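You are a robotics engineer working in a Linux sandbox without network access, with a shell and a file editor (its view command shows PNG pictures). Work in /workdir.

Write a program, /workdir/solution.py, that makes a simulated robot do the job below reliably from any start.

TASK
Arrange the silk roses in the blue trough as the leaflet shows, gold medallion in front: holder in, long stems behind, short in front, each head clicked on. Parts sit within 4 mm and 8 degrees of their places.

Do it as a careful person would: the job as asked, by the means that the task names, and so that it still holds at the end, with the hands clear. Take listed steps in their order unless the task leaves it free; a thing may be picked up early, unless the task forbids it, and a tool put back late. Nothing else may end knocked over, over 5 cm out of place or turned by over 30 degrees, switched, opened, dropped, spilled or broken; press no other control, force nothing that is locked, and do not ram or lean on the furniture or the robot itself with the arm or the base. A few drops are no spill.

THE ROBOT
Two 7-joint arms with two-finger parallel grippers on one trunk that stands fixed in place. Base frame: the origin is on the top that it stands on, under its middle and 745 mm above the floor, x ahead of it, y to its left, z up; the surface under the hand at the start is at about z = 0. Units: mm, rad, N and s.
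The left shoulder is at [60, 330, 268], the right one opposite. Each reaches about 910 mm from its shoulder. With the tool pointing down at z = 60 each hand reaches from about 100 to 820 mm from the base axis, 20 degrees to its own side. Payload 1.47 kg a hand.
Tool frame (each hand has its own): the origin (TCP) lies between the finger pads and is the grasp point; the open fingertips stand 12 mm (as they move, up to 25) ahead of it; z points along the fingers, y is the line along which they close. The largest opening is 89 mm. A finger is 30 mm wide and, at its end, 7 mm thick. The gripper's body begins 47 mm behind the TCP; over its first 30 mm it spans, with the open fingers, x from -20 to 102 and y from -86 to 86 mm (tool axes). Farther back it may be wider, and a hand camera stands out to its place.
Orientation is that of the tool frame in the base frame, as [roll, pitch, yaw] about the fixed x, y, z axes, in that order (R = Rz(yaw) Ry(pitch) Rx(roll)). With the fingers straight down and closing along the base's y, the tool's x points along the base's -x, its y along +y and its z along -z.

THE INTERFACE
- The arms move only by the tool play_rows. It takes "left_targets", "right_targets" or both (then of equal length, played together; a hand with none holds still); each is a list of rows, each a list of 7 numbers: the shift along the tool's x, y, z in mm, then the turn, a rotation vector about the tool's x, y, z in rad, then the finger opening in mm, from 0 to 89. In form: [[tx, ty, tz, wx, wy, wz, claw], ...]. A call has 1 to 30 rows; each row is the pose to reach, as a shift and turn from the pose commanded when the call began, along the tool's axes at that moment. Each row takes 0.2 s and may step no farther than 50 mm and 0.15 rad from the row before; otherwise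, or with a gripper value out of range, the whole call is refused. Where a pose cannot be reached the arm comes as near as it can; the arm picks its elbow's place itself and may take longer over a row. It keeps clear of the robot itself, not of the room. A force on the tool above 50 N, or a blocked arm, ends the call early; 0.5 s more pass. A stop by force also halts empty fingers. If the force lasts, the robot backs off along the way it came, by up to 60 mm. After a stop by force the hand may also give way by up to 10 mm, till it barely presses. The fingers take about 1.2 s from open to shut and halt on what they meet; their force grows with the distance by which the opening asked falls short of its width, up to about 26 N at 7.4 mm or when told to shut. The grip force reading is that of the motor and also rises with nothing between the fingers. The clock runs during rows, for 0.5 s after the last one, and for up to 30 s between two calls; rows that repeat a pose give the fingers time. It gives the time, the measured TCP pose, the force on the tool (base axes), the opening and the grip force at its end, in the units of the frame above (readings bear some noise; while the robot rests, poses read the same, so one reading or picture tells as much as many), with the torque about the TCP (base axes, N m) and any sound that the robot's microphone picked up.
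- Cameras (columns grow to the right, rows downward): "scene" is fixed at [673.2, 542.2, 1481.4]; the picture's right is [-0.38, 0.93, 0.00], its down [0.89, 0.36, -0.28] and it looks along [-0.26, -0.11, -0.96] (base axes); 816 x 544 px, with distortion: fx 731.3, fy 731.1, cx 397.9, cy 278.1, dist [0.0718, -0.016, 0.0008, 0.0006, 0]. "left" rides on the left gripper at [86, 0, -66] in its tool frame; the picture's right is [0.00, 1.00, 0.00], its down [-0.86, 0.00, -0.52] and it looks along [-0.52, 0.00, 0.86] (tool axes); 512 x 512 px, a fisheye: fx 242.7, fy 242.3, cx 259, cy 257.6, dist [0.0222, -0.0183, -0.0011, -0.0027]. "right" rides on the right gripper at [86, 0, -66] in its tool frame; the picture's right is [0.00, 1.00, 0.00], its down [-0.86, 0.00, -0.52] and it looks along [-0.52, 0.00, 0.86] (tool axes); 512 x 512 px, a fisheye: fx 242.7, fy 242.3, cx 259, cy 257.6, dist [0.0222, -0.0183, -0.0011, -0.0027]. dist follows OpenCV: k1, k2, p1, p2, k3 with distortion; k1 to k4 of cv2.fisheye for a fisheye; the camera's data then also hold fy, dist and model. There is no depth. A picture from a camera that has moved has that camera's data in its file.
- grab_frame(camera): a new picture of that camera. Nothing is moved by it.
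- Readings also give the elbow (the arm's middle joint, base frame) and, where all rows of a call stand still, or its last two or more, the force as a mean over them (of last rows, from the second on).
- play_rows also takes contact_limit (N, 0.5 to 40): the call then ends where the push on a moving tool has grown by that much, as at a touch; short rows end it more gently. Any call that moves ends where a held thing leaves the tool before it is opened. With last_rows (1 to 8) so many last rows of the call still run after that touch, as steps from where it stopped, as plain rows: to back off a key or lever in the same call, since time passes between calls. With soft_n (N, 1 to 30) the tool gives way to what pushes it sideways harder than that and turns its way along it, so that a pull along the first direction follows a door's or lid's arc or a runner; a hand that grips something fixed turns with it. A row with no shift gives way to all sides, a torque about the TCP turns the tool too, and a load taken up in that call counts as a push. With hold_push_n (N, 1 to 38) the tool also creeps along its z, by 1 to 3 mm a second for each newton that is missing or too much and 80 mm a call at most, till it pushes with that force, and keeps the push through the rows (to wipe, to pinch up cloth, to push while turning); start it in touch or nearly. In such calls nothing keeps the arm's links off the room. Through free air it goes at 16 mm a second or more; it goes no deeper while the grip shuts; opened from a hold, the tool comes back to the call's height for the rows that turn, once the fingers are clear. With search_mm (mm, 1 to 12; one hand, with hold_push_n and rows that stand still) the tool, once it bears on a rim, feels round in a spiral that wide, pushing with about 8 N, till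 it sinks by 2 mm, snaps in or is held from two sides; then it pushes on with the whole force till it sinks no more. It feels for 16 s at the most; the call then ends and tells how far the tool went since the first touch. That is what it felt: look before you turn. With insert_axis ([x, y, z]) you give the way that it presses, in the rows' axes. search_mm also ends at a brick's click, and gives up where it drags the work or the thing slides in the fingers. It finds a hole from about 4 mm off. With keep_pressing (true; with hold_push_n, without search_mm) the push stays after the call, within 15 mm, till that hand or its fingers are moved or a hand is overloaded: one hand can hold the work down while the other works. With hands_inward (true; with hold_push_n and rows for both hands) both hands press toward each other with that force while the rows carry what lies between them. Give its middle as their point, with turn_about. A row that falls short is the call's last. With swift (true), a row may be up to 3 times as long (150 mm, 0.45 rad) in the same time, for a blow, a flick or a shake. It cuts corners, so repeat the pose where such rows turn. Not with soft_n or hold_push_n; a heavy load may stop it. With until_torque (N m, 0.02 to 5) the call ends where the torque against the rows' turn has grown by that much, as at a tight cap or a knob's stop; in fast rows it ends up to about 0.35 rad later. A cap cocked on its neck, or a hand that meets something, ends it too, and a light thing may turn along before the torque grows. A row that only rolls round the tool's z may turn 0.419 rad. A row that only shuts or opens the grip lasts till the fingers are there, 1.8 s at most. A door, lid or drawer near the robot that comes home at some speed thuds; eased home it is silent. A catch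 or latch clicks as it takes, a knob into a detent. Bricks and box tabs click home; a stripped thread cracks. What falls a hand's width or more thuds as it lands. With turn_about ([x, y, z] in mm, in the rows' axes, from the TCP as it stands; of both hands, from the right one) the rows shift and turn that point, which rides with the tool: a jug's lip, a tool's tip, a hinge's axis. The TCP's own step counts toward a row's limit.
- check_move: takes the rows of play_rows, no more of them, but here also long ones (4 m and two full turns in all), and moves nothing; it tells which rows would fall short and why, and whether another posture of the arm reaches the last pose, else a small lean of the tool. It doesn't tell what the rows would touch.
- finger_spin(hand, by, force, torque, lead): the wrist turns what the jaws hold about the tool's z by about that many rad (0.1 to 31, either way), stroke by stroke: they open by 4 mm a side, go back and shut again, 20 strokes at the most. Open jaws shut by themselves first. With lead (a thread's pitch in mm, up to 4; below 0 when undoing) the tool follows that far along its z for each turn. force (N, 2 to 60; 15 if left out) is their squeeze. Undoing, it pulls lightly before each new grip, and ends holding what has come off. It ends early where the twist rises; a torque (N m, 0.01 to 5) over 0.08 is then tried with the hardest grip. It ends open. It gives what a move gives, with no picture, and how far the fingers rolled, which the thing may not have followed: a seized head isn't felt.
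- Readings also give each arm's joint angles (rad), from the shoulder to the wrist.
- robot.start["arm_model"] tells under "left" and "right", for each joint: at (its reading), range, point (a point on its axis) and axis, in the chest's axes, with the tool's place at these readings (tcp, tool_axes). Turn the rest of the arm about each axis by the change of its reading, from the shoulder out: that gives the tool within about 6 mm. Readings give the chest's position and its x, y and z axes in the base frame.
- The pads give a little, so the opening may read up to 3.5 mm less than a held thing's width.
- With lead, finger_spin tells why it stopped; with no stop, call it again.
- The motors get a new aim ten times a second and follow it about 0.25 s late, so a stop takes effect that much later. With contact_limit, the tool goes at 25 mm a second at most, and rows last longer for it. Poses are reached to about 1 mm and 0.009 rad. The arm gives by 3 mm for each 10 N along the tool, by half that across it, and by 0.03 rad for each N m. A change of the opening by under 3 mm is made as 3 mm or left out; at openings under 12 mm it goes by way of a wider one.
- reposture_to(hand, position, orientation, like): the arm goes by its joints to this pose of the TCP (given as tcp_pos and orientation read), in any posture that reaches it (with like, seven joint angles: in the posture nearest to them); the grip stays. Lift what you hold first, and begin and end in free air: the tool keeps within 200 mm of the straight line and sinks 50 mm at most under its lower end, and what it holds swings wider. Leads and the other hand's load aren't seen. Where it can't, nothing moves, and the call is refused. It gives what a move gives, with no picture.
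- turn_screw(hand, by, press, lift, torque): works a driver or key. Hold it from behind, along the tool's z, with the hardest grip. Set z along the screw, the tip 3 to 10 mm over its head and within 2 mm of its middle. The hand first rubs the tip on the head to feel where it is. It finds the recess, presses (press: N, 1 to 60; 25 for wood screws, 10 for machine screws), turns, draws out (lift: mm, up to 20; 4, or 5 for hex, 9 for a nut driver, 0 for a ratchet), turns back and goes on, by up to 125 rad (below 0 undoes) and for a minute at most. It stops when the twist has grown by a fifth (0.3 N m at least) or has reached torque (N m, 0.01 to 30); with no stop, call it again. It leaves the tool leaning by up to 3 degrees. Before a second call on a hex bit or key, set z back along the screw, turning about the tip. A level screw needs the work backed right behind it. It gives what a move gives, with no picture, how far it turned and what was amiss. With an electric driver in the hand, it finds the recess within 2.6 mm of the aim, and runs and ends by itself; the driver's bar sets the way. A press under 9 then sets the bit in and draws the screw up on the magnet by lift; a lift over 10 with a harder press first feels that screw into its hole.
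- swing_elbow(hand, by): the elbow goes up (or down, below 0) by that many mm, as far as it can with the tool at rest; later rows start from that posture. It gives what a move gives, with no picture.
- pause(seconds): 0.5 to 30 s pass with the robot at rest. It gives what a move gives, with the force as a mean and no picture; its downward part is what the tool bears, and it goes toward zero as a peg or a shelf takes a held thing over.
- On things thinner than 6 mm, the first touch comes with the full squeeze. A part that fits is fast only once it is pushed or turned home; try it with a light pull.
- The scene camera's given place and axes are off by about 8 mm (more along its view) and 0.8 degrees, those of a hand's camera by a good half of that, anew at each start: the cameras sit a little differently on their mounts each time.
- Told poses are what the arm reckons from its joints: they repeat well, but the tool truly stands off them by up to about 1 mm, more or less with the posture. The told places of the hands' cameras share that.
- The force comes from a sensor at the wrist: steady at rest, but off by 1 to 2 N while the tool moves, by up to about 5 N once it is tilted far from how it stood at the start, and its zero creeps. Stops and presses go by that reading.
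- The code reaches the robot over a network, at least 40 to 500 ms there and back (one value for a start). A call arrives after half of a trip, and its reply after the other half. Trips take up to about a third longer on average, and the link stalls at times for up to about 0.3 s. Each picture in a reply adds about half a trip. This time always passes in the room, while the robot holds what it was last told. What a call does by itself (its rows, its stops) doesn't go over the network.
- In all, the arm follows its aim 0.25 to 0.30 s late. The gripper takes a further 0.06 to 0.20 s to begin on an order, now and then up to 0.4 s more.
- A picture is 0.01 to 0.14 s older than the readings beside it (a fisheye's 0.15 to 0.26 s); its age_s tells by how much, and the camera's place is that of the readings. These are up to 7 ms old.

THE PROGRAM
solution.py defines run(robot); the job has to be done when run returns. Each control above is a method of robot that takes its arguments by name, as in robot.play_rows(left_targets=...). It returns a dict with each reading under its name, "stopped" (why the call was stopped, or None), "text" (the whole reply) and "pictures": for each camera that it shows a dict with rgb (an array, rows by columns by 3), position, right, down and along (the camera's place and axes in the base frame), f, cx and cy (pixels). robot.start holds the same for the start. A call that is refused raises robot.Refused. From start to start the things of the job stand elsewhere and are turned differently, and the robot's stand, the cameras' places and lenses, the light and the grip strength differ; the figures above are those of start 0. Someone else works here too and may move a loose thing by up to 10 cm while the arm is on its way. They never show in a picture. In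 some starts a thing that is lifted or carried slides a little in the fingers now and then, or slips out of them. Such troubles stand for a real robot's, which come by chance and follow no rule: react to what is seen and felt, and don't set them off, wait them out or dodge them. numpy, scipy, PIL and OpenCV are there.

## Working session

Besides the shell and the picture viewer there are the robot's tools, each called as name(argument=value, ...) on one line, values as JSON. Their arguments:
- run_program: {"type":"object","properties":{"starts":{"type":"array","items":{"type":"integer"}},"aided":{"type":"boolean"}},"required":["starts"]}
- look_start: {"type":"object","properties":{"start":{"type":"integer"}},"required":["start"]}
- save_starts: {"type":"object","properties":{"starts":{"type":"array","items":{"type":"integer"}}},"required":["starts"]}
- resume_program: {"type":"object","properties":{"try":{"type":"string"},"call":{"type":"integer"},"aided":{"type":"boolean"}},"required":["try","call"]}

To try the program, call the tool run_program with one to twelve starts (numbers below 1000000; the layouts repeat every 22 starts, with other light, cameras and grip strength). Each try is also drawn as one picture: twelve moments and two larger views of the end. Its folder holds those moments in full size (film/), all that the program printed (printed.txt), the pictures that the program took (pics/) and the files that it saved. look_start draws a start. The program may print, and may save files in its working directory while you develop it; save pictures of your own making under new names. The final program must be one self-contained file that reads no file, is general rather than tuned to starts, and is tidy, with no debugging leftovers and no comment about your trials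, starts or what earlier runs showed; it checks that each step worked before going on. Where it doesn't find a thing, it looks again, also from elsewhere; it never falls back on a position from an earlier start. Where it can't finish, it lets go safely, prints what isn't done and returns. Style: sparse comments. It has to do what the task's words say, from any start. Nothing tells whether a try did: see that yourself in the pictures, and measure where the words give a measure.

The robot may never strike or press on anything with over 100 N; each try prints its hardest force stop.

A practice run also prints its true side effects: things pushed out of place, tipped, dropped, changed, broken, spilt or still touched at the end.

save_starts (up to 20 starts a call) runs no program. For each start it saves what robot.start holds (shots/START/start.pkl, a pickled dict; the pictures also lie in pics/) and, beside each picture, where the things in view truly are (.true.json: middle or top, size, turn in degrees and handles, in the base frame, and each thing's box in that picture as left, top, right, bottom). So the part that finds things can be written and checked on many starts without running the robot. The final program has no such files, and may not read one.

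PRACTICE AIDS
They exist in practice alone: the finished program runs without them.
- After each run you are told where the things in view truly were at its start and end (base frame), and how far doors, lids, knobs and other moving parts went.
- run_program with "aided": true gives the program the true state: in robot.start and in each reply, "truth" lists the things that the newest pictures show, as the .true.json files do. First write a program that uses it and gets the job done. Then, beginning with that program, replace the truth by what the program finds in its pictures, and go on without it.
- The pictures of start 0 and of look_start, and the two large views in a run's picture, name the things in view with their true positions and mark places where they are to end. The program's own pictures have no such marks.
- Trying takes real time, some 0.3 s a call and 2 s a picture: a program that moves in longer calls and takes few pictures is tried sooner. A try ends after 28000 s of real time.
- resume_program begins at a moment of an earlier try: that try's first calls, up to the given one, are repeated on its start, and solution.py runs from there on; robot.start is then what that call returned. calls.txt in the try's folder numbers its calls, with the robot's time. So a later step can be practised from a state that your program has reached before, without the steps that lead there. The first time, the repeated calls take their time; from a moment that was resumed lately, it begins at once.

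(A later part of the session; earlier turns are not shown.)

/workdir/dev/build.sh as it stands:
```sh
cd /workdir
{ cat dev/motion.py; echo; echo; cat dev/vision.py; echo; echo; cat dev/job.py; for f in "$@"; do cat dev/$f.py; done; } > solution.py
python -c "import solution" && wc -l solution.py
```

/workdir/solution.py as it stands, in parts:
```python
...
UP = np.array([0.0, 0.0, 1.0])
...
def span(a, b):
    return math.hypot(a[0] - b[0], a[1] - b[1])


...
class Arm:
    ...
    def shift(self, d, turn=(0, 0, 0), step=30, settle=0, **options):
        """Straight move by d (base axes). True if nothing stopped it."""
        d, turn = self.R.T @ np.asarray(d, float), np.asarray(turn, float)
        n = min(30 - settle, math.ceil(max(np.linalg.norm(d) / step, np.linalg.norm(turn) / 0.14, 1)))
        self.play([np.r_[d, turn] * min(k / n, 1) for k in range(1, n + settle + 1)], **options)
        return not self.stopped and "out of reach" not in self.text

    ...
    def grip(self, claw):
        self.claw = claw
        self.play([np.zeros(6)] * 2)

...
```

```bash
cd /workdir && ls runs/090_start2216 runs/093_start2216; cat runs/090_start2216/printed.txt; sed -n 296,326p runs/090_start2216/calls.txt | cut -c1-260; cat runs/093_start2216/printed.txt | cut -c1-400; ls runs/093_start2216/pics; ls runs | awk -F start '{print $2%22, $0}' | grep -E '^(16|14) '
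```

```text
runs/090_start2216:
calls.txt
film
film.png
pics
printed.txt
solution.py

runs/093_start2216:
calls.txt
film
film.png
pics
printed.txt
solution.py
short stem: it slipped out of the fingers (short)
short stem: none is seen
short stem: none is seen
short stem: none is seen
short stem: none is seen
short stem: none is seen
short stem: none is seen
short stem: none is seen
short stem: none is seen
short stem: none is seen
not done: short stem in place 0
not done: pink head in place 0
296 416.4 s reposture_to
297 418.0 s reposture_to
298 419.6 s reposture_to
299 421.2 s reposture_to
300 423.0 s reposture_to
301 430.2 s play_rows
302 430.3 s grab_frame
303 432.3 s play_rows
304 435.5 s reposture_to
305 442.8 s play_rows
306 442.9 s grab_frame
307 444.9 s play_rows
308 450.5 s reposture_to
309 457.7 s play_rows
310 457.8 s grab_frame
311 461.3 s play_rows
312 464.3 s reposture_to
313 464.4 s check_move
314 472.8 s play_rows
315 474.7 s play_rows
316 477.7 s play_rows
317 479.3 s play_rows
318 480.9 s play_rows
319 483.7 s play_rows
320 484.9 s reposture_to
321 487.1 s play_rows
322 489.4 s reposture_to
323 491.9 s reposture_to
324 494.3 s reposture_to
325 497.9 s reposture_to
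326 497.9 s grab_frame
[[ 0.8 -0.5  0. ]
 [-0.5 -0.8  0. ]
 [ 0.  -0.  -1. ]]
before tcp [500.1 -97.7  26.5] gap 15.5 F [-0.2  0.4 -0.2] stem in tool [-34.1   0.2  15.5] 96 58.0 ['left_gripper_force: 0.1']
gripped tcp [500.1 -97.6  26.6] gap 8.0 F [-0.4  0.  -0.1] stem in tool [-33.1  -0.4  15.7] 96 58.0 ['left_gripper_force: 28.2']
25 tcp [500.2 -97.3  52. ] gap 8.0 F [-0.1  0.1 -0.5] stem in tool [-33.1  -0.   16.1] 96 58.0 ['left_gripper_force: 27.8']
360_left.json
360_left.png
362_left.json
362_left.png
364_left.json
364_left.png
366_left.json
366_left.png
369_left.json
369_left.png
372_left.json
372_left.png
375_left.json
375_left.png
14 020_start14
16 020_start16
14 023_start36
16 023_start38
14 024_start36
16 024_start38
14 025_start124
16 025_start126
14 026_start124
14 027_start124
16 027_start126
14 027_start146
16 027_start148
14 028_start124
16 028_start148
14 028_start168
16 028_start170
14 029_start124
14 030_start124
14 031_start124
14 032_start124
14 033_start124
14 033_start190
14 036_start300
16 036_start302
16 040_start16
14 042_start14
16 043_start16
14 044_start36
14 045_start36
16 045_start38
14 046_start432
16 046_start434
14 047_start36
16 047_start38
14 048_start14
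16 048_start16
14 048_start36
14 049_start454
16 049_start456
14 061_start1070
14 066_start1004
16 066_start1006
14 066_start36
14 067_start674
16 067_start676
14 068_start674
14 069_start14
14 069_start36
14 069_start58
14 069_start674
14 069_start696
14 069_start718
14 071_start1004
16 071_start1006
14 073_start1004
16 073_start1006
14 074_start1004
16 074_start1006
16 075_start1006
16 076_start1006
16 077_start1006
16 078_start1006
16 082_start1006
14 082_start674
16 083_start1006
14 083_start1026
14 090_start2214
16 090_start2216
16 091_start2216
16 092_start2216
16 093_start2216
```

```bash
cd /workdir && cat dev/vision.py
```

```text
def spin(a):
    return np.column_stack([way(a), way(a + PI / 2), UP])


def tipped(yaw, lean):
    return spin(yaw) @ Rot.from_euler("y", lean).as_matrix()


def ramp(v, lo, hi):
    return np.clip((v - lo) / (hi - lo), 0, 1).astype(np.float32)


def box(xs, ys, zs):
    return np.stack(np.meshgrid(xs, ys, zs, indexing="ij"), -1).reshape(-1, 3).astype(float)


def ring(radius, z, n=12):
    return np.array([at(radius * way(2 * PI * k / n), z) for k in range(n)])


def rounded(length, width, radius, z):
    corners = box(np.linspace(-1, 1, 5), (-1, 1), [0]) * [length / 2 - radius, width / 2 - radius, 0]
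    return np.vstack([ring(radius, z, 16) + corner for corner in corners])


def stem_parts(length):
    """A stem with its foot at the origin; the lower leaf points along x."""
    outline = [(0, 1), (0.2, 7.2), (0.45, 9.9), (0.75, 6.6), (1, 0)]
    leaf = np.array([[3.3 + 18.9 * t, side * w, 44 + 24.1 * t] for t, w in outline for side in (-1, 1)])
    shaft = np.vstack([ring(2.6, 0), ring(3.8, 5), ring(3.8, length - 8)])
    peg = np.vstack([ring(2.2, length - 8), ring(2.2, length)])
    return [shaft, peg, leaf - 1.7 * UP, leaf * [-1, 1, 1] + 1.7 * UP]


BOARD, SOCKET, FLOOR, TOP = 9.0, 22.0, 44.0, 80.0
LENGTH = {"long": 128.0, "short": 93.0}
HOLES = box((-66, 0, 66), (-28, 28), [0])
HEAD = [np.vstack([ring(26.3, 0, 24), ring(23, 7, 16), ring(10, 10), ring(22.5, -10, 16), ring(14, -18)])]
# Lean and height of a head at rest: on its pin, on its stub, on its side and upside down.
SIDE = 0.89, 33.6
RESTS = (0, 52), (0, 40), SIDE, (PI, 19.5)
# Each thing as a list of convex parts. A head's origin is the middle of its rim, the holder's that of its top.
PARTS = {
    "trough": [np.vstack([rounded(211, 106, 14, 81), rounded(207, 102, 12, 85), rounded(202, 97, 10, 43),
                          rounded(160, 60, 10, 9)])],
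    "holder": [np.vstack([rounded(194, 89, 9, 0), rounded(190, 85, 9, -44)])],
    "socket": [np.vstack([ring(9, 0), ring(9, SOCKET)])],
    "pin": [np.vstack([ring(6.5, 0), ring(6.5, 12.5), ring(2.2, 20.5)])],
    "handle": [box((-52, 52), (-5, 5), (TOP, TOP + 24))],
    "long": stem_parts(128), "short": stem_parts(93),
    "pink": HEAD, "red": HEAD, "yellow": HEAD, "white": HEAD,
}
# How surely each pixel of a view shows a kind of thing, from 0 to 1.
COVER = {
    "board": lambda v: ramp(v.r - v.b, 0.15, 0.3),
    "trough": lambda v: ramp(v.b - v.r, 0.0, 0.25),
    "filled trough": lambda v: np.max([COVER["trough"](v), COVER["holder"](v),
                                       ramp(v.b - v.r, -0.38, -0.28) * ramp(v.r, 0.0, -0.1)], 0),
    "holder": lambda v: ramp(v.green, 0.08, 0.25),
    "stem": lambda v: ramp(v.green, 0.08, 0.35),
    "stem on holder": lambda v: ramp(v.green / np.median(np.r_[v.green[(abs(v.green - 0.33) < 0.15) & v.open], 0.33]),
                                     1.25, 1.6),
    "gold": lambda v: ramp(v.b, -0.45, -0.8) * ramp(v.r, 0.1, 0.25),
    "pink": lambda v: ramp(v.r + v.b, 0.15, 0.55),
    "red": lambda v: ramp(v.r + v.b, 0.2, 0.8),
    "yellow": lambda v: ramp(v.b, -0.45, -0.85) * ramp(v.r, -0.1, 0.05),
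    "pale": lambda v: ramp(abs(v.r - v.b - 0.06), 0.27, 0.14) * ramp(v.green, 0.27, 0.17),
    "white": lambda v: COVER["pale"](v) * ramp(v.light, 1.0, 0.85),
}
OUTSIDE = {"pink": "pink", "red": "red", "yellow": "yellow", "white": "pale"}


class Thing:
    """A thing's kind and pose; sunk is how much of its lower end is out of sight."""

    def __init__(self, kind, p, R=np.eye(3), sunk=-np.inf):
        self.kind, self.p, self.R, self.sunk = kind, np.asarray(p, float), R, sunk
        self.yaw, self.lean = bearing(R[:, 0]), math.acos(np.clip(R[2, 2], -1, 1))

    def point(self, local):
        return self.p + np.asarray(local, float) @ self.R.T

    def parts(self):
        return [self.point(np.maximum(part, [-np.inf, -np.inf, self.sunk])) for part in PARTS[self.kind]]

    def middle(self):
        return self.point([0, 0, LENGTH.get(self.kind, 0) / 2])

    def cloud(self):
        return np.vstack([np.linspace(part, np.roll(part, k, 0), 12).reshape(-1, 3)
                          for part in self.parts() for k in (1, len(part) // 4, len(part) // 2)])

    def moved(self, shift, turn=np.eye(3), pivot=np.zeros(3)):
        return Thing(self.kind, pivot + shift + turn @ (self.p - pivot), turn @ self.R, self.sunk)

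    def on(self, frame):
        """From the axes of frame to those of the base."""
        return self.moved(frame.p, frame.R)

    def seen_from(self, frame):
        return self.moved(-frame.p @ frame.R, frame.R.T)


def without(views, things):
    """Copies of the views that leave these things out."""
    return [copy.copy(view).hide([part for thing in things for part in thing.parts()], 3) for view in views]


class View:
    """A picture of the hand camera, white-balanced on the gripper's body."""

    def __init__(self, picture, arm, mount):
        axes = np.column_stack([picture[key] for key in ("right", "down", "along")])
        self.told = np.array(picture["position"], float), Rot.from_matrix(axes).as_matrix()
        self.f, self.c = np.array([picture["f"], picture["fy"]]), np.array([picture["cx"], picture["cy"]])
        self.k = np.array(picture["dist"], float)
        self.place(mount)
        raw = picture["rgb"].astype(np.float32)
        white = np.median(raw[-8:, 225:290], (0, 1))
        rgb = cv2.GaussianBlur(np.minimum(raw / white, 255 / white.max()), (0, 0), 0.6) + 0.02
        self.light = rgb[..., 1]
        self.r, self.b = np.log(rgb[..., 0] / self.light), np.log(rgb[..., 2] / self.light)
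        self.green = np.minimum(-0.6 * self.r - 0.5 * self.b, 0.1 - 2 * self.r)
        rows, columns = np.indices(self.light.shape)
        self.open = (np.hypot(columns - self.c[0], rows - self.c[1]) < 258) & (rows < 400)
        g, tip = 0.48 * arm.gap + 0.5, 26 - 13 * (arm.gap / 89) ** 2.5
        finger = np.vstack([box((-16, 16), (g, g + 9), [tip]), box((-16, 16), (g, g + 16), (tip - 13, tip - 42))])
        link = np.vstack([box((-14, 14), (g + 2, g + 26), [tip - 40]), box((-9, 9), (20, g + 55), [-52])])
        self.hide([arm.p + part * [1, side, 1] @ arm.R.T for part in (finger, link) for side in (-1, 1)])

    def place(self, mount):
        p, R = self.told
        self.p, self.R = p + R @ mount[:3], R @ Rot.from_rotvec(mount[3:]).as_matrix()
        return self

    def bend(self, t):
        return 1 + t ** 2 * (self.k[0] + t ** 2 * (self.k[1] + t ** 2 * (self.k[2] + t ** 2 * self.k[3])))

    def pixel(self, points):
        X = (points - self.p) @ self.R
        r = np.hypot(X[..., 0], X[..., 1]) + 1e-9
        t = np.arctan2(r, X[..., 2])
        return X[..., :2] * (t * self.bend(np.minimum(t, 1.4)) / r)[..., None] * self.f + self.c

    def hit(self, pixels, z):
        """Where the rays through these pixels meet the level z."""
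        x = (pixels - self.c) / self.f
        t = r = np.hypot(x[..., 0], x[..., 1]) + 1e-9
        for _ in range(5):
            t = r / self.bend(t)
        ray = np.concatenate([x * (np.sin(t) / r)[..., None], np.cos(t)[..., None]], -1) @ self.R.T
        return self.p + ray * ((z - self.p[2]) / np.minimum(ray[..., 2], -0.05))[..., None]

    def hide(self, parts, rim=0):
        """Leave these convex parts out of all that is measured in this view."""
        mask = np.zeros(self.open.shape, np.uint8)
        for part in parts:
            cv2.fillConvexPoly(mask, cv2.convexHull(self.pixel(part).round().astype(np.int32)), 1)
        self.open = self.open & (cv2.dilate(mask, np.ones((2 * rim + 1,) * 2, np.uint8)) == 0)
        return self

    def sample(self, image, points):
        """The image's values at these points; NaN where they aren't in view."""
        column, row = np.clip(self.pixel(points).round().astype(int), 0, len(image) - 1).T
        return np.where(self.open[row, column], image[row, column], np.nan)

    def holes(self):
        """Pixels of small dark spots in the holder's green."""
        around = cv2.medianBlur((np.clip(self.light, 0, 1) * 255).astype(np.uint8), 25) / 255
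        dark = 1 - self.light / np.maximum(around, 0.03)
        count, labels, stats, _ = cv2.connectedComponentsWithStats(((dark > 0.3) & self.open).astype(np.uint8))
        found = []
        for n in range(1, count):
            x, y, w, h, area = stats[n]
            if 8 < area < 330 and area > 0.55 * w * h and max(w, h) < 2 * min(w, h) and min(x, y) > 4:
                crop = np.s_[y - 4:y + h + 4, x - 4:x + w + 4]
                spot = cv2.dilate((labels[crop] == n).astype(np.uint8), np.ones((3, 3), np.uint8)) > 0
                if np.mean(self.green[crop][~spot] > 0.15) > 0.8 and self.open[crop][spot].all():
                    m = cv2.moments(ramp(dark[crop], 0.12, 0.42) * spot)
                    found.append([x - 4 + m["m10"] / m["m00"], y - 4 + m["m01"] / m["m00"]])
        return np.array(found).reshape(-1, 2)


class Patch:
    """The part of a view around some points, redrawn without distortion."""

    def __init__(self, view, cover, points, margin):
        rays = (points - view.p) / np.linalg.norm(points - view.p, axis=1)[:, None]
        along = rays.mean(0) / np.linalg.norm(rays.mean(0))
        side = np.cross(rays[np.argmin(rays @ along)], along)
        side /= np.linalg.norm(side)
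        self.p, self.R = view.p, np.column_stack([side, np.cross(along, side), along])
        self.f, self.corner = view.f[0], 0
        self.f *= min(1, 200 / np.ptp(self.flat(points), axis=0).max())
        flat = self.flat(points)
        self.corner, self.size = flat.min(0) - margin, tuple(int(n) for n in np.ptp(flat, axis=0) + 2 * margin)
        u, v = np.meshgrid(*[np.arange(n) + c for n, c in zip(self.size, self.corner)])
        source = view.pixel(view.p + np.dstack([u, v, np.full_like(u, self.f)]) @ self.R.T).astype(np.float32)
        self.cover = cv2.remap(cover.astype(np.float32), source, None, cv2.INTER_LINEAR)
        self.open = cv2.remap(view.open.astype(np.float32), source, None, cv2.INTER_LINEAR)

    def flat(self, points):
        X = (points - self.p) @ self.R
        return X[:, :2] / np.maximum(X[:, 2:], 5) * self.f - self.corner

    def draw(self, parts):
        canvas = np.zeros((4 * self.size[1], 4 * self.size[0]), np.uint8)
        for part in parts:
            outline = cv2.convexHull(np.clip(self.flat(part) * 64 + 24, -9e4, 9e4).astype(np.int32))
            cv2.fillConvexPoly(canvas, outline, 255, shift=4)
        return cv2.resize(canvas, self.size, interpolation=cv2.INTER_AREA) / np.float32(255)

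    def misfit(self, parts, blur):
        return cv2.GaussianBlur((self.draw(parts) - self.cover) * self.open, (0, 0), blur).ravel()


def fit(views, cover, thing, doubt, axes=np.eye(3), pivot=None, blurs=(3, 1)):
    """Move a thing till its outline matches the cover in all views.

    doubt gives the expected shifts along and turns about the axes; zeros keep them. The result tells the
    share of the outline that is covered and a gain to rank rival fits by.
    """
    pivot, points = thing.p if pivot is None else pivot, np.vstack(thing.parts())
    patches = [Patch(view, COVER[cover](view), points, 4 * blurs[0]) for view in views]
    levers = [np.linalg.norm(np.cross(axis, points - pivot), axis=1).max() for axis in axes.T]
    doubt = np.array(doubt, float)
    steps = np.diag(0.5 / np.r_[1, 1, 1, levers])[doubt > 0]
    stiff, x = np.diag(0.3 * (steps.sum(1) / doubt[doubt > 0]) ** 2), np.zeros(len(steps))

    def posed(x):
        shift, turn = (x @ steps).reshape(2, 3) @ axes.T
        return thing.moved(shift, Rot.from_rotvec(turn).as_matrix(), pivot)

    def misfit(x, blur):
        parts = posed(x).parts()
        return np.concatenate([patch.misfit(parts, blur) for patch in patches])

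    for blur in blurs:
        for _ in range(10):
            J = np.array([misfit(x + e, blur) - misfit(x - e, blur) for e in np.eye(len(x))]) / 2
            move = np.linalg.solve(J @ J.T + stiff + 0.01 * np.eye(len(x)), -J @ misfit(x, blur) - stiff @ x)
            x = x + np.clip(move, -3 * blur, 3 * blur)
            if np.abs(move).max() < 0.1 * blur:
                break
    found = posed(x)
    drawn = [patch.draw(found.parts()) * patch.open for patch in patches]
    area, met = np.array([[d.sum(), (d * patch.cover).sum()] for d, patch in zip(drawn, patches)]).T
    found.share = met.sum() / max(area.sum(), 60)
    found.gain = (2 * met - area) @ [patch.f ** -2 for patch in patches]
    return found


def match_holes(view, z, stretch):
    """The holder with its top at level z, and the numbers and pixels of its holes; None if not seen."""
    pixels = view.holes()
    spots, pattern, found = view.hit(pixels, z) @ [1, 1j, 0], HOLES @ [1, 1j, 0], None
    for a, b in itertools.combinations(spots, 2):
        for i, j in itertools.permutations(range(6), 2):
            turn = (b - a) / (pattern[j] - pattern[i])
            if abs(abs(turn) - 1) < stretch and turn.imag >= 0:
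                apart = np.abs((a + turn * (pattern - pattern[i]))[:, None] - spots)
                seen = np.flatnonzero(apart.min(1) < 3)
                if len(seen) > (len(found[1]) if found else 4):
                    near = apart.argmin(1)[seen]
                    turn, middle = np.polyfit(pattern[seen], spots[near], 1)
                    found = Thing("holder", [middle.real, middle.imag, z], spin(np.angle(turn))), seen, pixels[near]
    return found


def calibrate(sights):
    """The camera's offset on its mount and the holder's pose, from its holes in several views."""
    first = sights[0][1]

    def misfit(x):
        holes = Thing("holder", at(x[6:], first.p[2]), spin(x[8])).point(HOLES)
        errors = [view.place(x[:6]).pixel(holes[seen if holder.R[:, 0] @ first.R[:, 0] > 0 else 5 - seen]) - pixels
                  for view, holder, seen, pixels in sights]
        return np.r_[np.vstack(errors).ravel(), 0.04 * x[:3], 30 * x[3:6]]

    best = least_squares(misfit, np.r_[np.zeros(6), first.p[:2], first.yaw], x_scale="jac")
    return best.x[:6], Thing("holder", at(best.x[6:], first.p[2]), spin(best.x[8])), best.fun[:-6].std()


class Grid:
    """Level points in rows and columns, round the middle of a frame and along its axes."""

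    def __init__(self, frame, length, width, step):
        xs, ys = np.arange(-length / 2, length / 2, step), np.arange(-width / 2, width / 2, step)
        self.R, self.step, self.shape = frame.R, step, (len(xs), len(ys))
        self.points = frame.point(box(xs, ys, [0]))


def agreed(views, cover, points):
    """The least cover of each point among the three nearest views, if two of them show it."""
    values = np.array([view.sample(COVER[cover](view), points) for view in views])
    order = np.argsort([np.linalg.norm(points - view.p, axis=1) for view in views], 0)
    values = np.take_along_axis(values, order[:3], 0)
    return np.where(np.isfinite(values).sum(0) > 1, np.nan_to_num(values, nan=1).min(0), 0)


def within(trough, points, rim):
    return (np.abs((points - trough.p) @ trough.R)[..., :2] < [105 + rim, 52.5 + rim]).all(-1)


def find_outline(views, grid, kind, size):
    """The pose at which the rim of a box of this size stands out best from its surroundings, if it does."""
    cover, best = agreed(views, kind, grid.points + size[2] * UP).reshape(grid.shape), (0.15, None)
    cells = box(*[np.arange(-65, 66)] * 2, [0]).reshape(131, 131, 3)
    for yaw in np.arange(0, PI, 0.035):
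        out = (np.abs(cells @ spin(yaw)) - np.array(size) / 2 / grid.step)[..., :2].max(2)
        rim, around = (out > -3) & (out < -0.5), (out > 1.5) & (out < 6)
        score = cv2.filter2D(cover, -1, rim / rim.sum() - around / around.sum(), borderType=cv2.BORDER_CONSTANT)
        if score.max() > best[0]:
            best = score.max(), Thing(kind, grid.points[score.argmax()], grid.R @ spin(yaw))
    return best[1]


def best_fit(views, cover, guesses, doubt):
    rough = [fit(views, cover, guess, doubt, blurs=(doubt[0] / 1.6,)) for guess in guesses]
    return fit(views, cover, max(rough, key=lambda stem: stem.gain), doubt, blurs=(2, 1))


def nearest(views, p, count):
    return sorted(views, key=lambda view: span(view.p, p))[:count]


def find_standing(views, grid, trough):
    """The stems that stand outside the trough: in a socket, on the board or on a socket's rim."""
    points, tried, stems = grid.points[~within(trough, grid.points, 3)], [], []
    spots = points[agreed(views, "stem", points + 50 * UP) > 0.3]
    height = np.mean([agreed(views, "stem", spots + z * UP) for z in range(34, 94, 6)], 0)
    for spot in spots[np.argsort(-height)[:(height > 0.75).sum()]]:
        if all(span(spot, p) > 12 for p in tried + [stem.p for stem in stems]):
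            guesses = [Thing(kind, at(spot, BOARD + raised), spin(k * PI / 3), SOCKET - raised)
                       for kind in LENGTH for k in range(3) for raised in (0, SOCKET)]
            stem = best_fit(nearest(views, spot, 3), "stem", guesses, (4, 4, 0, 0, 0, 1))
            stems += [stem] * bool(stem.share > 0.75)
            tried.append(spot)
    return stems


def find_fallen(views, grid, trough, known, kinds, hints=()):
    """Stems of these kinds that lie or lean beside the trough or on it, the clearest first."""
    stems = []
    for cover, hidden, low, least in (("stem", [trough], 4, 0), ("stem on holder", [], TOP + 3, 0.01)):
        shown, levels = without(views, known + hidden + stems), low + np.arange(0, 90, 5)
        filled = np.array([agreed(shown, cover, grid.points + z * UP) for z in levels]) > 0.5
        mask = cv2.dilate(filled.any(0).reshape(grid.shape).astype(np.uint8), np.ones((5, 5), np.uint8))
        count, labels = cv2.connectedComponents(mask)
        for n in range(1, count):
            level, cell = np.nonzero(filled & (labels.ravel() == n))
            cloud = grid.points[cell] + levels[level, None] * UP
            if len(cloud) > 60:
                axis = np.linalg.svd(cloud - cloud.mean(0), full_matrices=False)[2][0]
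                ends = np.percentile((cloud - cloud.mean(0)) @ axis, [1, 99])
                middle = cloud.mean(0) + ends.mean() * axis
                if ends[1] - ends[0] > 40:
                    guesses = lying(middle, axis, kinds) + [hint for hint in hints if span(hint.middle(), middle) < 40]
                    stem = best_fit(nearest(shown, middle, 3), cover, guesses, (8, 8, 8, 0.5, 0.5, 0.5))
                    stems += [stem] * bool(stem.share > 0.5 and stem.gain > least)
    return sorted(stems, key=lambda stem: -stem.gain)


def lying(middle, axis, kinds):
    """The ways in which a stem may lie along an axis."""
    side = np.cross(UP, axis) / np.linalg.norm(np.cross(UP, axis))
    return [Thing(kind, middle - z * LENGTH[kind] / 2, np.column_stack([side, np.cross(z, side), z]) @ spin(roll))
            for kind in kinds for z in (axis, -axis) for roll in (-PI / 4, 0, PI / 4, PI / 2)]


def shade(view, head):
    """The colour of a head that matched as red or pink."""
    points = head.point(box(*[np.arange(-12, 13, 2)] * 2, [0]))
    red, blue = (np.nansum(view.sample(np.exp(channel) * view.light, points)) for channel in (view.r, view.b))
    return head.kind if head.kind not in ("pink", "red") else "red" if red > 2 * blue else "pink"


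def find_heads(views, grid, trough, colour, fallen=False):
    """Places where a disc of this colour stands out from its surroundings, the clearest first."""
    points = grid.points + (25 if fallen else 48) * UP
    cover = agreed(views, OUTSIDE[colour] if fallen else colour, points).reshape(grid.shape)
    radius = grid.step * np.hypot(*np.mgrid[-20:21, -20:21])
    disc, around = radius < 20, (radius > 30) & (radius < 38)
    score = cv2.filter2D(cover, -1, disc / disc.sum() - around / around.sum()).ravel()
    score[within(trough, points, 15)] = 0
    heads = []
    while score.max() > 0.4:
        heads.append(Thing(colour, at(points[score.argmax()], 52), grid.R))
        score[np.linalg.norm(points - heads[-1].p, axis=1) < 40] = 0
    return [head for head in heads if shade(*nearest(views, head.p, 1), head) == colour]


def fit_head(views, head):
    """How a head rests; the usual ways are favoured. Its green stub tells which end is up."""
    def merit(seen):
        stub = seen.point(box((-3, 3), (-3, 3), (-22, -28)))
        return seen.gain * (1 + np.mean([np.nan_to_num(view.sample(COVER["stem"](view), stub)) for view in views]))

    cover = OUTSIDE[head.kind]
    guesses = [Thing(head.kind, at(head.p, z), tipped(head.yaw + k * PI / 3, lean))
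               for lean, z in RESTS for k in range(6 if 0 < lean < PI else 1)]
    usual = [fit(views, cover, guess, (8, 8, 0, 0, 0, 0.5), blurs=(5, 2)) for guess in guesses]
    free = max((fit(views, cover, guess, (8, 8, 8, 0.5, 0.5, 0.5), blurs=(4, 2)) for guess in usual), key=merit)
    usual = max(usual, key=merit)
    return free if merit(free) > (1.12 if usual.lean == 0 else 1.03) * merit(usual) else usual
```

View /workdir/runs/093_start2216/film.png

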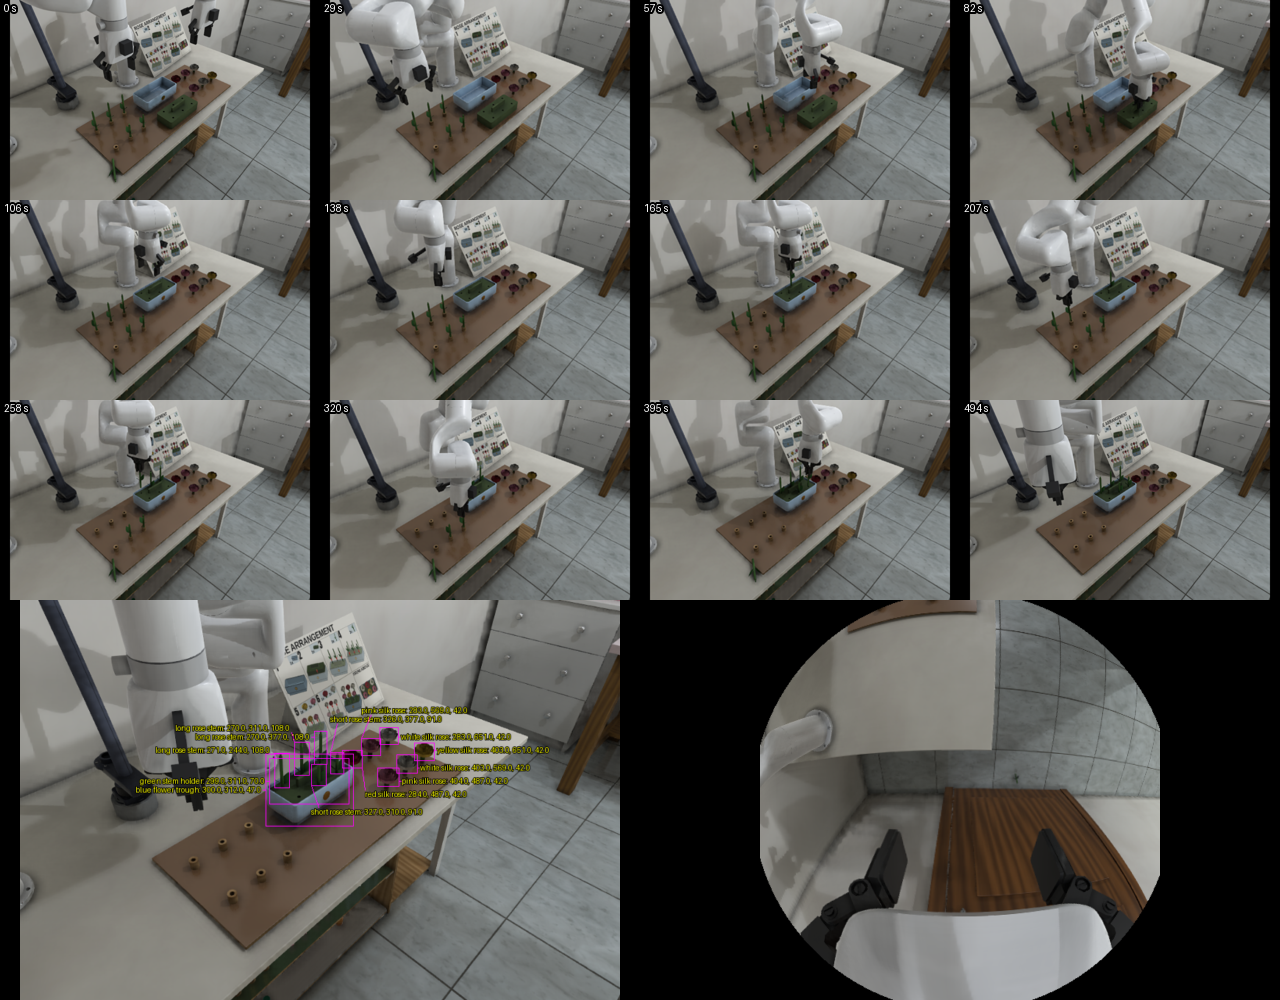

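```bash
cd /workdir && tail -40 runs/093_start2216/solution.py; sed -n 310,330p runs/093_start2216/calls.txt; ls dev
```

```text
        if not self.attempt("looking the roses over", self.straighten, tries=2):
            print("not done: the roses may lean")

    def park_right(self):
        right = Arm(self.robot, "right")
        if right.p[1] > -250:
            right.move(at(right.p, max(right.p[2], 330)))
            right.move(np.array([480, -380, 380]), down(PI / 2), step=40)

    def run(self):
        self.park_right()
        if (self.attempt("finding the trough", self.prepare) and self.attempt("holder", self.put_holder)
                and self.attempt("holder's seat", self.check_holder)):
            self.plant_all()
            self.crown_all()
        else:
            print("not done: holder")
        for wanted, done, name in ((STEMS, self.stems, "stem"), (HEADS, self.heads, "head")):
            for hole in sorted(set(wanted) - set(done)):
                print(f"not done: {wanted[hole]} {name} in place {hole}")
        self.rise(330)


def run(robot):
    Job(robot).run()


def run(robot):
    np.set_printoptions(precision=1, suppress=True)
    arm = Arm(robot, 'left'); arm.claw = 16
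    def show(tag):
        r = robot.grab_frame(camera='left')
        for t in r.get('truth', []):
            if 'short' in t['name'] and span(t['centre'], arm.p) < 150:
                print(tag, 'tcp', arm.p, 'gap', arm.gap, 'F', arm.force, 'stem in tool', (np.array(t['centre']) - arm.p) @ arm.R, t['tilt'], t['yaw'], [l for l in arm.text.split('\n') if 'left_gripper' in l or 'stopped' in l or 'heard' in l])
    print(arm.R.round(2)); show('before'); arm.grip(0); show('gripped')
    arm.shift(25 * UP, step=6, contact_limit=5); show('25')
    arm.shift(250 * UP, step=25); show('up')
    for k in range(3):
        arm.shift(-100 * UP, step=25); arm.shift(100 * UP, step=25); show('shake')
310 457.8 s grab_frame
311 461.3 s play_rows
312 464.3 s reposture_to
313 464.4 s check_move
314 472.8 s play_rows
315 474.7 s play_rows
316 477.7 s play_rows
317 477.8 s grab_frame
318 479.5 s play_rows
319 479.6 s grab_frame
320 481.2 s play_rows
321 481.3 s grab_frame
322 484.6 s play_rows
323 484.7 s grab_frame
324 485.5 s play_rows
325 487.0 s play_rows
326 487.1 s grab_frame
327 488.6 s play_rows
328 490.2 s play_rows
329 490.3 s grab_frame
330 491.8 s play_rows
a1.py
a2.py
a3.py
a4.py
a5.py
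a6.py
a7.py
a8.py
a9.py
aid.py
aid2_body.py
b1.py
b2.py
b3.py
b4.py
build.sh
c3.npy
cam.py
cent.py
data.py
dbg.py
drop.py
e1.py
e10.py
e11.py
e12.py
e2.py
e3.py
e4.py
e5.py
e6.py
e7.py
e8.py
e9.py
edit.py
final.py
final_v1.txt
hd.py
hdrop.py
hold.py
hprobe.py
hs.sh
job.py
job_v1.bak
job_v2.bak
job_v3.bak
job_v4.bak
job_v5.bak
job_v6.bak
judge.py
k1.py
k2.py
k3.py
k4.py
k5.py
k6.py
k7.py
kin.py
lay.py
lean.py
m1.py
m2.py
m3.py
mont.py
motion.py
motion_v1.bak
motion_v2.bak
motion_v4.bak
motion_v5.bak
motion_v6.bak
mounts.pkl
off.py
only.py
pecks.sh
pk.py
pk2.py
pk3.py
press.py
qlog.py
rec.sh
res.py
show.sh
solution_v3.bak
solution_v6.bak
solution_v7.bak
t1.py
t10.py
t11.py
t2.py
t3.py
t4.py
t5.py
t6.py
t7.py
t8.py
t9.py
tmp.py
u1.py
u10.py
u2.py
u3.py
u4.py
u5.py
u6.py
u7.py
u8.py
u9.py
vis0.py
vision.py
vision_v1.bak
vision_v2.bak
vision_v3.bak
vision_v4.bak
vision_v6.bak
vl.py
w1.py
w10.py
w11.py
w12.py
w13.py
w14.py
w15.py
w16.py
w2.py
w3.py
w4.py
w5.py
w6.py
w7.py
w8.py
w9.py
x1.py
x2.py
x3.py
x4.py
x5.py
x6.py
x7.py
x8.py
x9.py
xlib.py
y1.py
y2.py
y3.py
y4.py
y5.py
y6.py
y7.py
y8.py
y9.py
z1.py
z10.py
z2.py
z3.py
z4.py
z5.py
z6.py
z7.py
z8.py
z9.py
```

```bash
cd /workdir && sh dev/build.sh && cat >> solution.py <<'EOF'


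def run(robot):
    np.set_printoptions(precision=1, suppress=True)
    arm = Arm(robot, 'left'); arm.claw = 16
    def show(tag):
        r = robot.grab_frame(camera='left')
        for t in r.get('truth', []):
            if 'short' in t['name'] and span(t['centre'], arm.p) < 150:
                print(tag, 'tcp', arm.p, 'gap', arm.gap, 'stem in tool', (np.array(t['centre']) - arm.p) @ arm.R, t['tilt'], t['yaw'], [l for l in arm.text.split('\n') if 'left_gripper' in l or 'stopped' in l or 'heard' in l])
    show('before'); arm.grip(0); show('gripped')
    arm.shift(25 * UP, step=6, contact_limit=5); show('25')
    for k in range(10):
        arm.shift(25 * UP, step=8); show('up')
    for k in range(2):
        arm.shift(-100 * UP, step=25); arm.shift(100 * UP, step=25); show('shake')
EOF
```

```text
1470 solution.py
```

resume_program(try="090_start2216", call=316, aided=true)

```text
start 2216: the program ran to its end; ended at 503 s after 31 calls; force stops 0; side effects: rose stem3 is still touched; picture: runs/094_start2216/film.png
truly, at the start (base frame, mm): blue flower trough middle [299.0, 312.0, 47.0], turned 90.0 degrees; green stem holder middle [444.0, 312.0, 43.0], turned 90.0 degrees; long rose stem middle [276.0, -18.0, 73.0], turned -180.0 degrees; long rose stem middle [276.0, 57.0, 73.0], turned -180.0 degrees; long rose stem middle [275.0, 132.0, 73.0], turned -180.0 degrees; short rose stem middle [471.0, -80.0, 11.0], turned 58.0 degrees; short rose stem middle [406.0, 57.0, 56.0], turned -180.0 degrees; short rose stem middle [405.0, 132.0, 56.0], turned -180.0 degrees; white silk rose middle [403.0, 569.0, 42.0], turned 90.0 degrees; red silk rose middle [284.0, 487.0, 42.0], turned 90.0 degrees; white silk rose middle [283.0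, 651.0, 42.0], turned 90.0 degrees; pink silk rose middle [404.0, 487.0, 42.0], turned 90.0 degrees; yellow silk rose middle [403.0, 651.0, 42.0], turned 90.0 degrees; pink silk rose middle [283.0, 569.0, 42.0], turned 90.0 degrees; brown work board middle [344.0, 312.0, 16.0], turned 90.0 degrees
truly, at the end (base frame, mm): blue flower trough middle [300.0, 312.0, 47.0], turned 90.0 degrees; green stem holder middle [299.0, 311.0, 70.0], turned 90.0 degrees; long rose stem middle [271.0, 244.0, 108.0], turned 90.0 degrees; long rose stem middle [270.0, 377.0, 108.0], turned 90.0 degrees; long rose stem middle [270.0, 311.0, 108.0], turned 90.0 degrees; short rose stem middle [471.0, -80.0, 285.0], turned 58.0 degrees; short rose stem middle [326.0, 377.0, 91.0], turned 90.0 degrees; short rose stem middle [327.0, 310.0, 91.0], turned 91.0 degrees; white silk rose middle [403.0, 569.0, 42.0], turned 90.0 degrees; red silk rose middle [284.0, 487.0, 42.0], turned 90.0 degrees; white silk rose middle [283.0, 651.0, 42.0], turned 90.0 degrees; pink silk rose middle [404.0, 487.0, 42.0], turned 90.0 degrees; yellow silk rose middle [403.0, 651.0, 42.0], turned 90.0 degrees; pink silk rose middle [283.0, 569.0, 42.0], turned 90.0 degrees
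before tcp [500.1 -97.7  26.5] gap 15.5 stem in tool [-34.1   0.2  15.5] 96 58.0 ['left_gripper_force: 0.1']
gripped tcp [500.1 -97.6  26.6] gap 8.0 stem in tool [-33.1  -0.4  15.7] 96 58.0 ['left_gripper_force: 28.2']
25 tcp [500.2 -97.3  52. ] gap 8.0 stem in tool [-33.1  -0.   16.1] 96 58.0 ['left_gripper_force: 27.8']
up tcp [500.2 -97.3  76.5] gap 8.0 stem in tool [-33.1  -0.   15.6] 96 58.0 ['left_gripper_force: 28.2']
up tcp [500.4 -97.3 101. ] gap 8.0 stem in tool [-33.2   0.1  16.1] 96 58.0 ['left_gripper_force: 28.1']
up tcp [500.4 -97.5 126.7] gap 8.0 stem in tool [-33.3  -0.1  15.8] 96 58.0 ['left_gripper_force: 28.1']
up tcp [500.5 -96.9 151.2] gap 8.0 stem in tool [-33.1   0.5  16.3] 96 58.0 ['left_gripper_force: 27.9']
up tcp [500.1 -96.9 176. ] gap 8.0 stem in tool [-33.3  -0.6  16.1] 96 58.0 ['left_gripper_force: 28.0']
up tcp [499.9 -97.6 202. ] gap 8.0 stem in tool [-33.8   0.1  16.1] 96 58.0 ['left_gripper_force: 27.7']
up tcp [500.  -97.9 227.2] gap 8.0 stem in tool [-33.2  -0.6  16.3] 96 58.0 ['left_gripper_force: 28.0']
up tcp [500.  -97.3 251.5] gap 8.0 stem in tool [-33.7   0.4  15.6] 96 58.0 ['left_gripper_force: 27.7']
up tcp [500.  -97.5 276. ] gap 8.0 stem in tool [-33.8   0.2  16.1] 96 58.0 ['left_gripper_force: 28.0']
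up tcp [499.1 -98.  301.6] gap 8.0 stem in tool [-32.8   0.2  15.7] 96 58.0 ['left_gripper_force: 27.5']
shake tcp [499.2 -98.1 300.7] gap 8.0 stem in tool [-32.9   0.1  15.8] 96 58.0 ['left_gripper_force: 27.4']
shake tcp [499.8 -97.2 300.3] gap 8.0 stem in tool [-33.5   0.4  15.4] 96 58.0 ['left_gripper_force: 28.1']
```

```bash
cd /workdir && sh dev/build.sh && cmp solution.py dev/solution_v7.bak && cat dev/judge.py
```

```text
1470 solution.py
"""Judge the end truth pasted from run_program (stdin) or found in the run folder."""
import sys,re,glob,numpy as np
def judge(name,line):
    T=[(m[1].strip(),np.array([float(x) for x in m[2].split(',')]),float(m[3])) for m in re.finditer(r'([a-z ]+?) middle \[(.*?)\], turned (\S+) degrees',line.split('):',1)[1])]
    tr=[t for t in T if 'trough' in t[0]][0]; a=np.radians(tr[2]); R=np.array([[np.cos(a),np.sin(a)],[-np.sin(a),np.cos(a)]])
    loc=lambda t:R@(t[1][:2]-tr[1][:2]); ok=True; out=[]
    h=[t for t in T if 'holder' in t[0]][0]; d=np.linalg.norm(loc(h)); out.append('holder %.1f z%d'%(d,h[1][2])); ok&=d<=4 and abs(h[1][2]-70)<2
    for key in ('rose stem','silk'):
        e=[]
        for x in (-66,0,66):
            for y in (28,-28):
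                c=[t for t in T if key in t[0] and np.linalg.norm(loc(t)-[x,y])<15]
                if not c: e.append('--'); ok=False; continue
                t=c[0]; z={('rose stem',28):108,('rose stem',-28):91,('silk',28):185,('silk',-28):150}[key,y]
                col={(0,28):'red',(0,-28):'yellow'}.get((x,y),'white' if y>0 else 'pink') if key=='silk' else ('long' if y>0 else 'short')
                dy=(t[2]-tr[2]+90)%180-90; d=np.linalg.norm(loc(t)-[x,y])
                ok&=d<=4 and abs(t[1][2]-z)<=1 and col in t[0] and (key=='silk' or abs(dy)<=8)
                e.append('%.1f'%d+('/y%d'%dy if abs(dy)>4 else '')+('/Z%d'%(t[1][2]-z) if abs(t[1][2]-z)>1 else '')+('' if col in t[0] else '/WRONG'))
        out.append(' '.join(e))
    print(name,'OK ' if ok else 'BAD',' | '.join(out))
for run in sys.argv[1:]:
    for d in sorted(glob.glob(f'runs/{run}*')):
        L=[l for f in glob.glob(d+'/*.txt') for l in open(f) if l.startswith('truly, at the end')]
        if L: judge(d,L[0])
        else: print(d,'no truth text')
if len(sys.argv)==1:
    for k,l in enumerate(sys.stdin):
        if 'middle' in l: judge(k,l if '):' in l else '):'+l)
```

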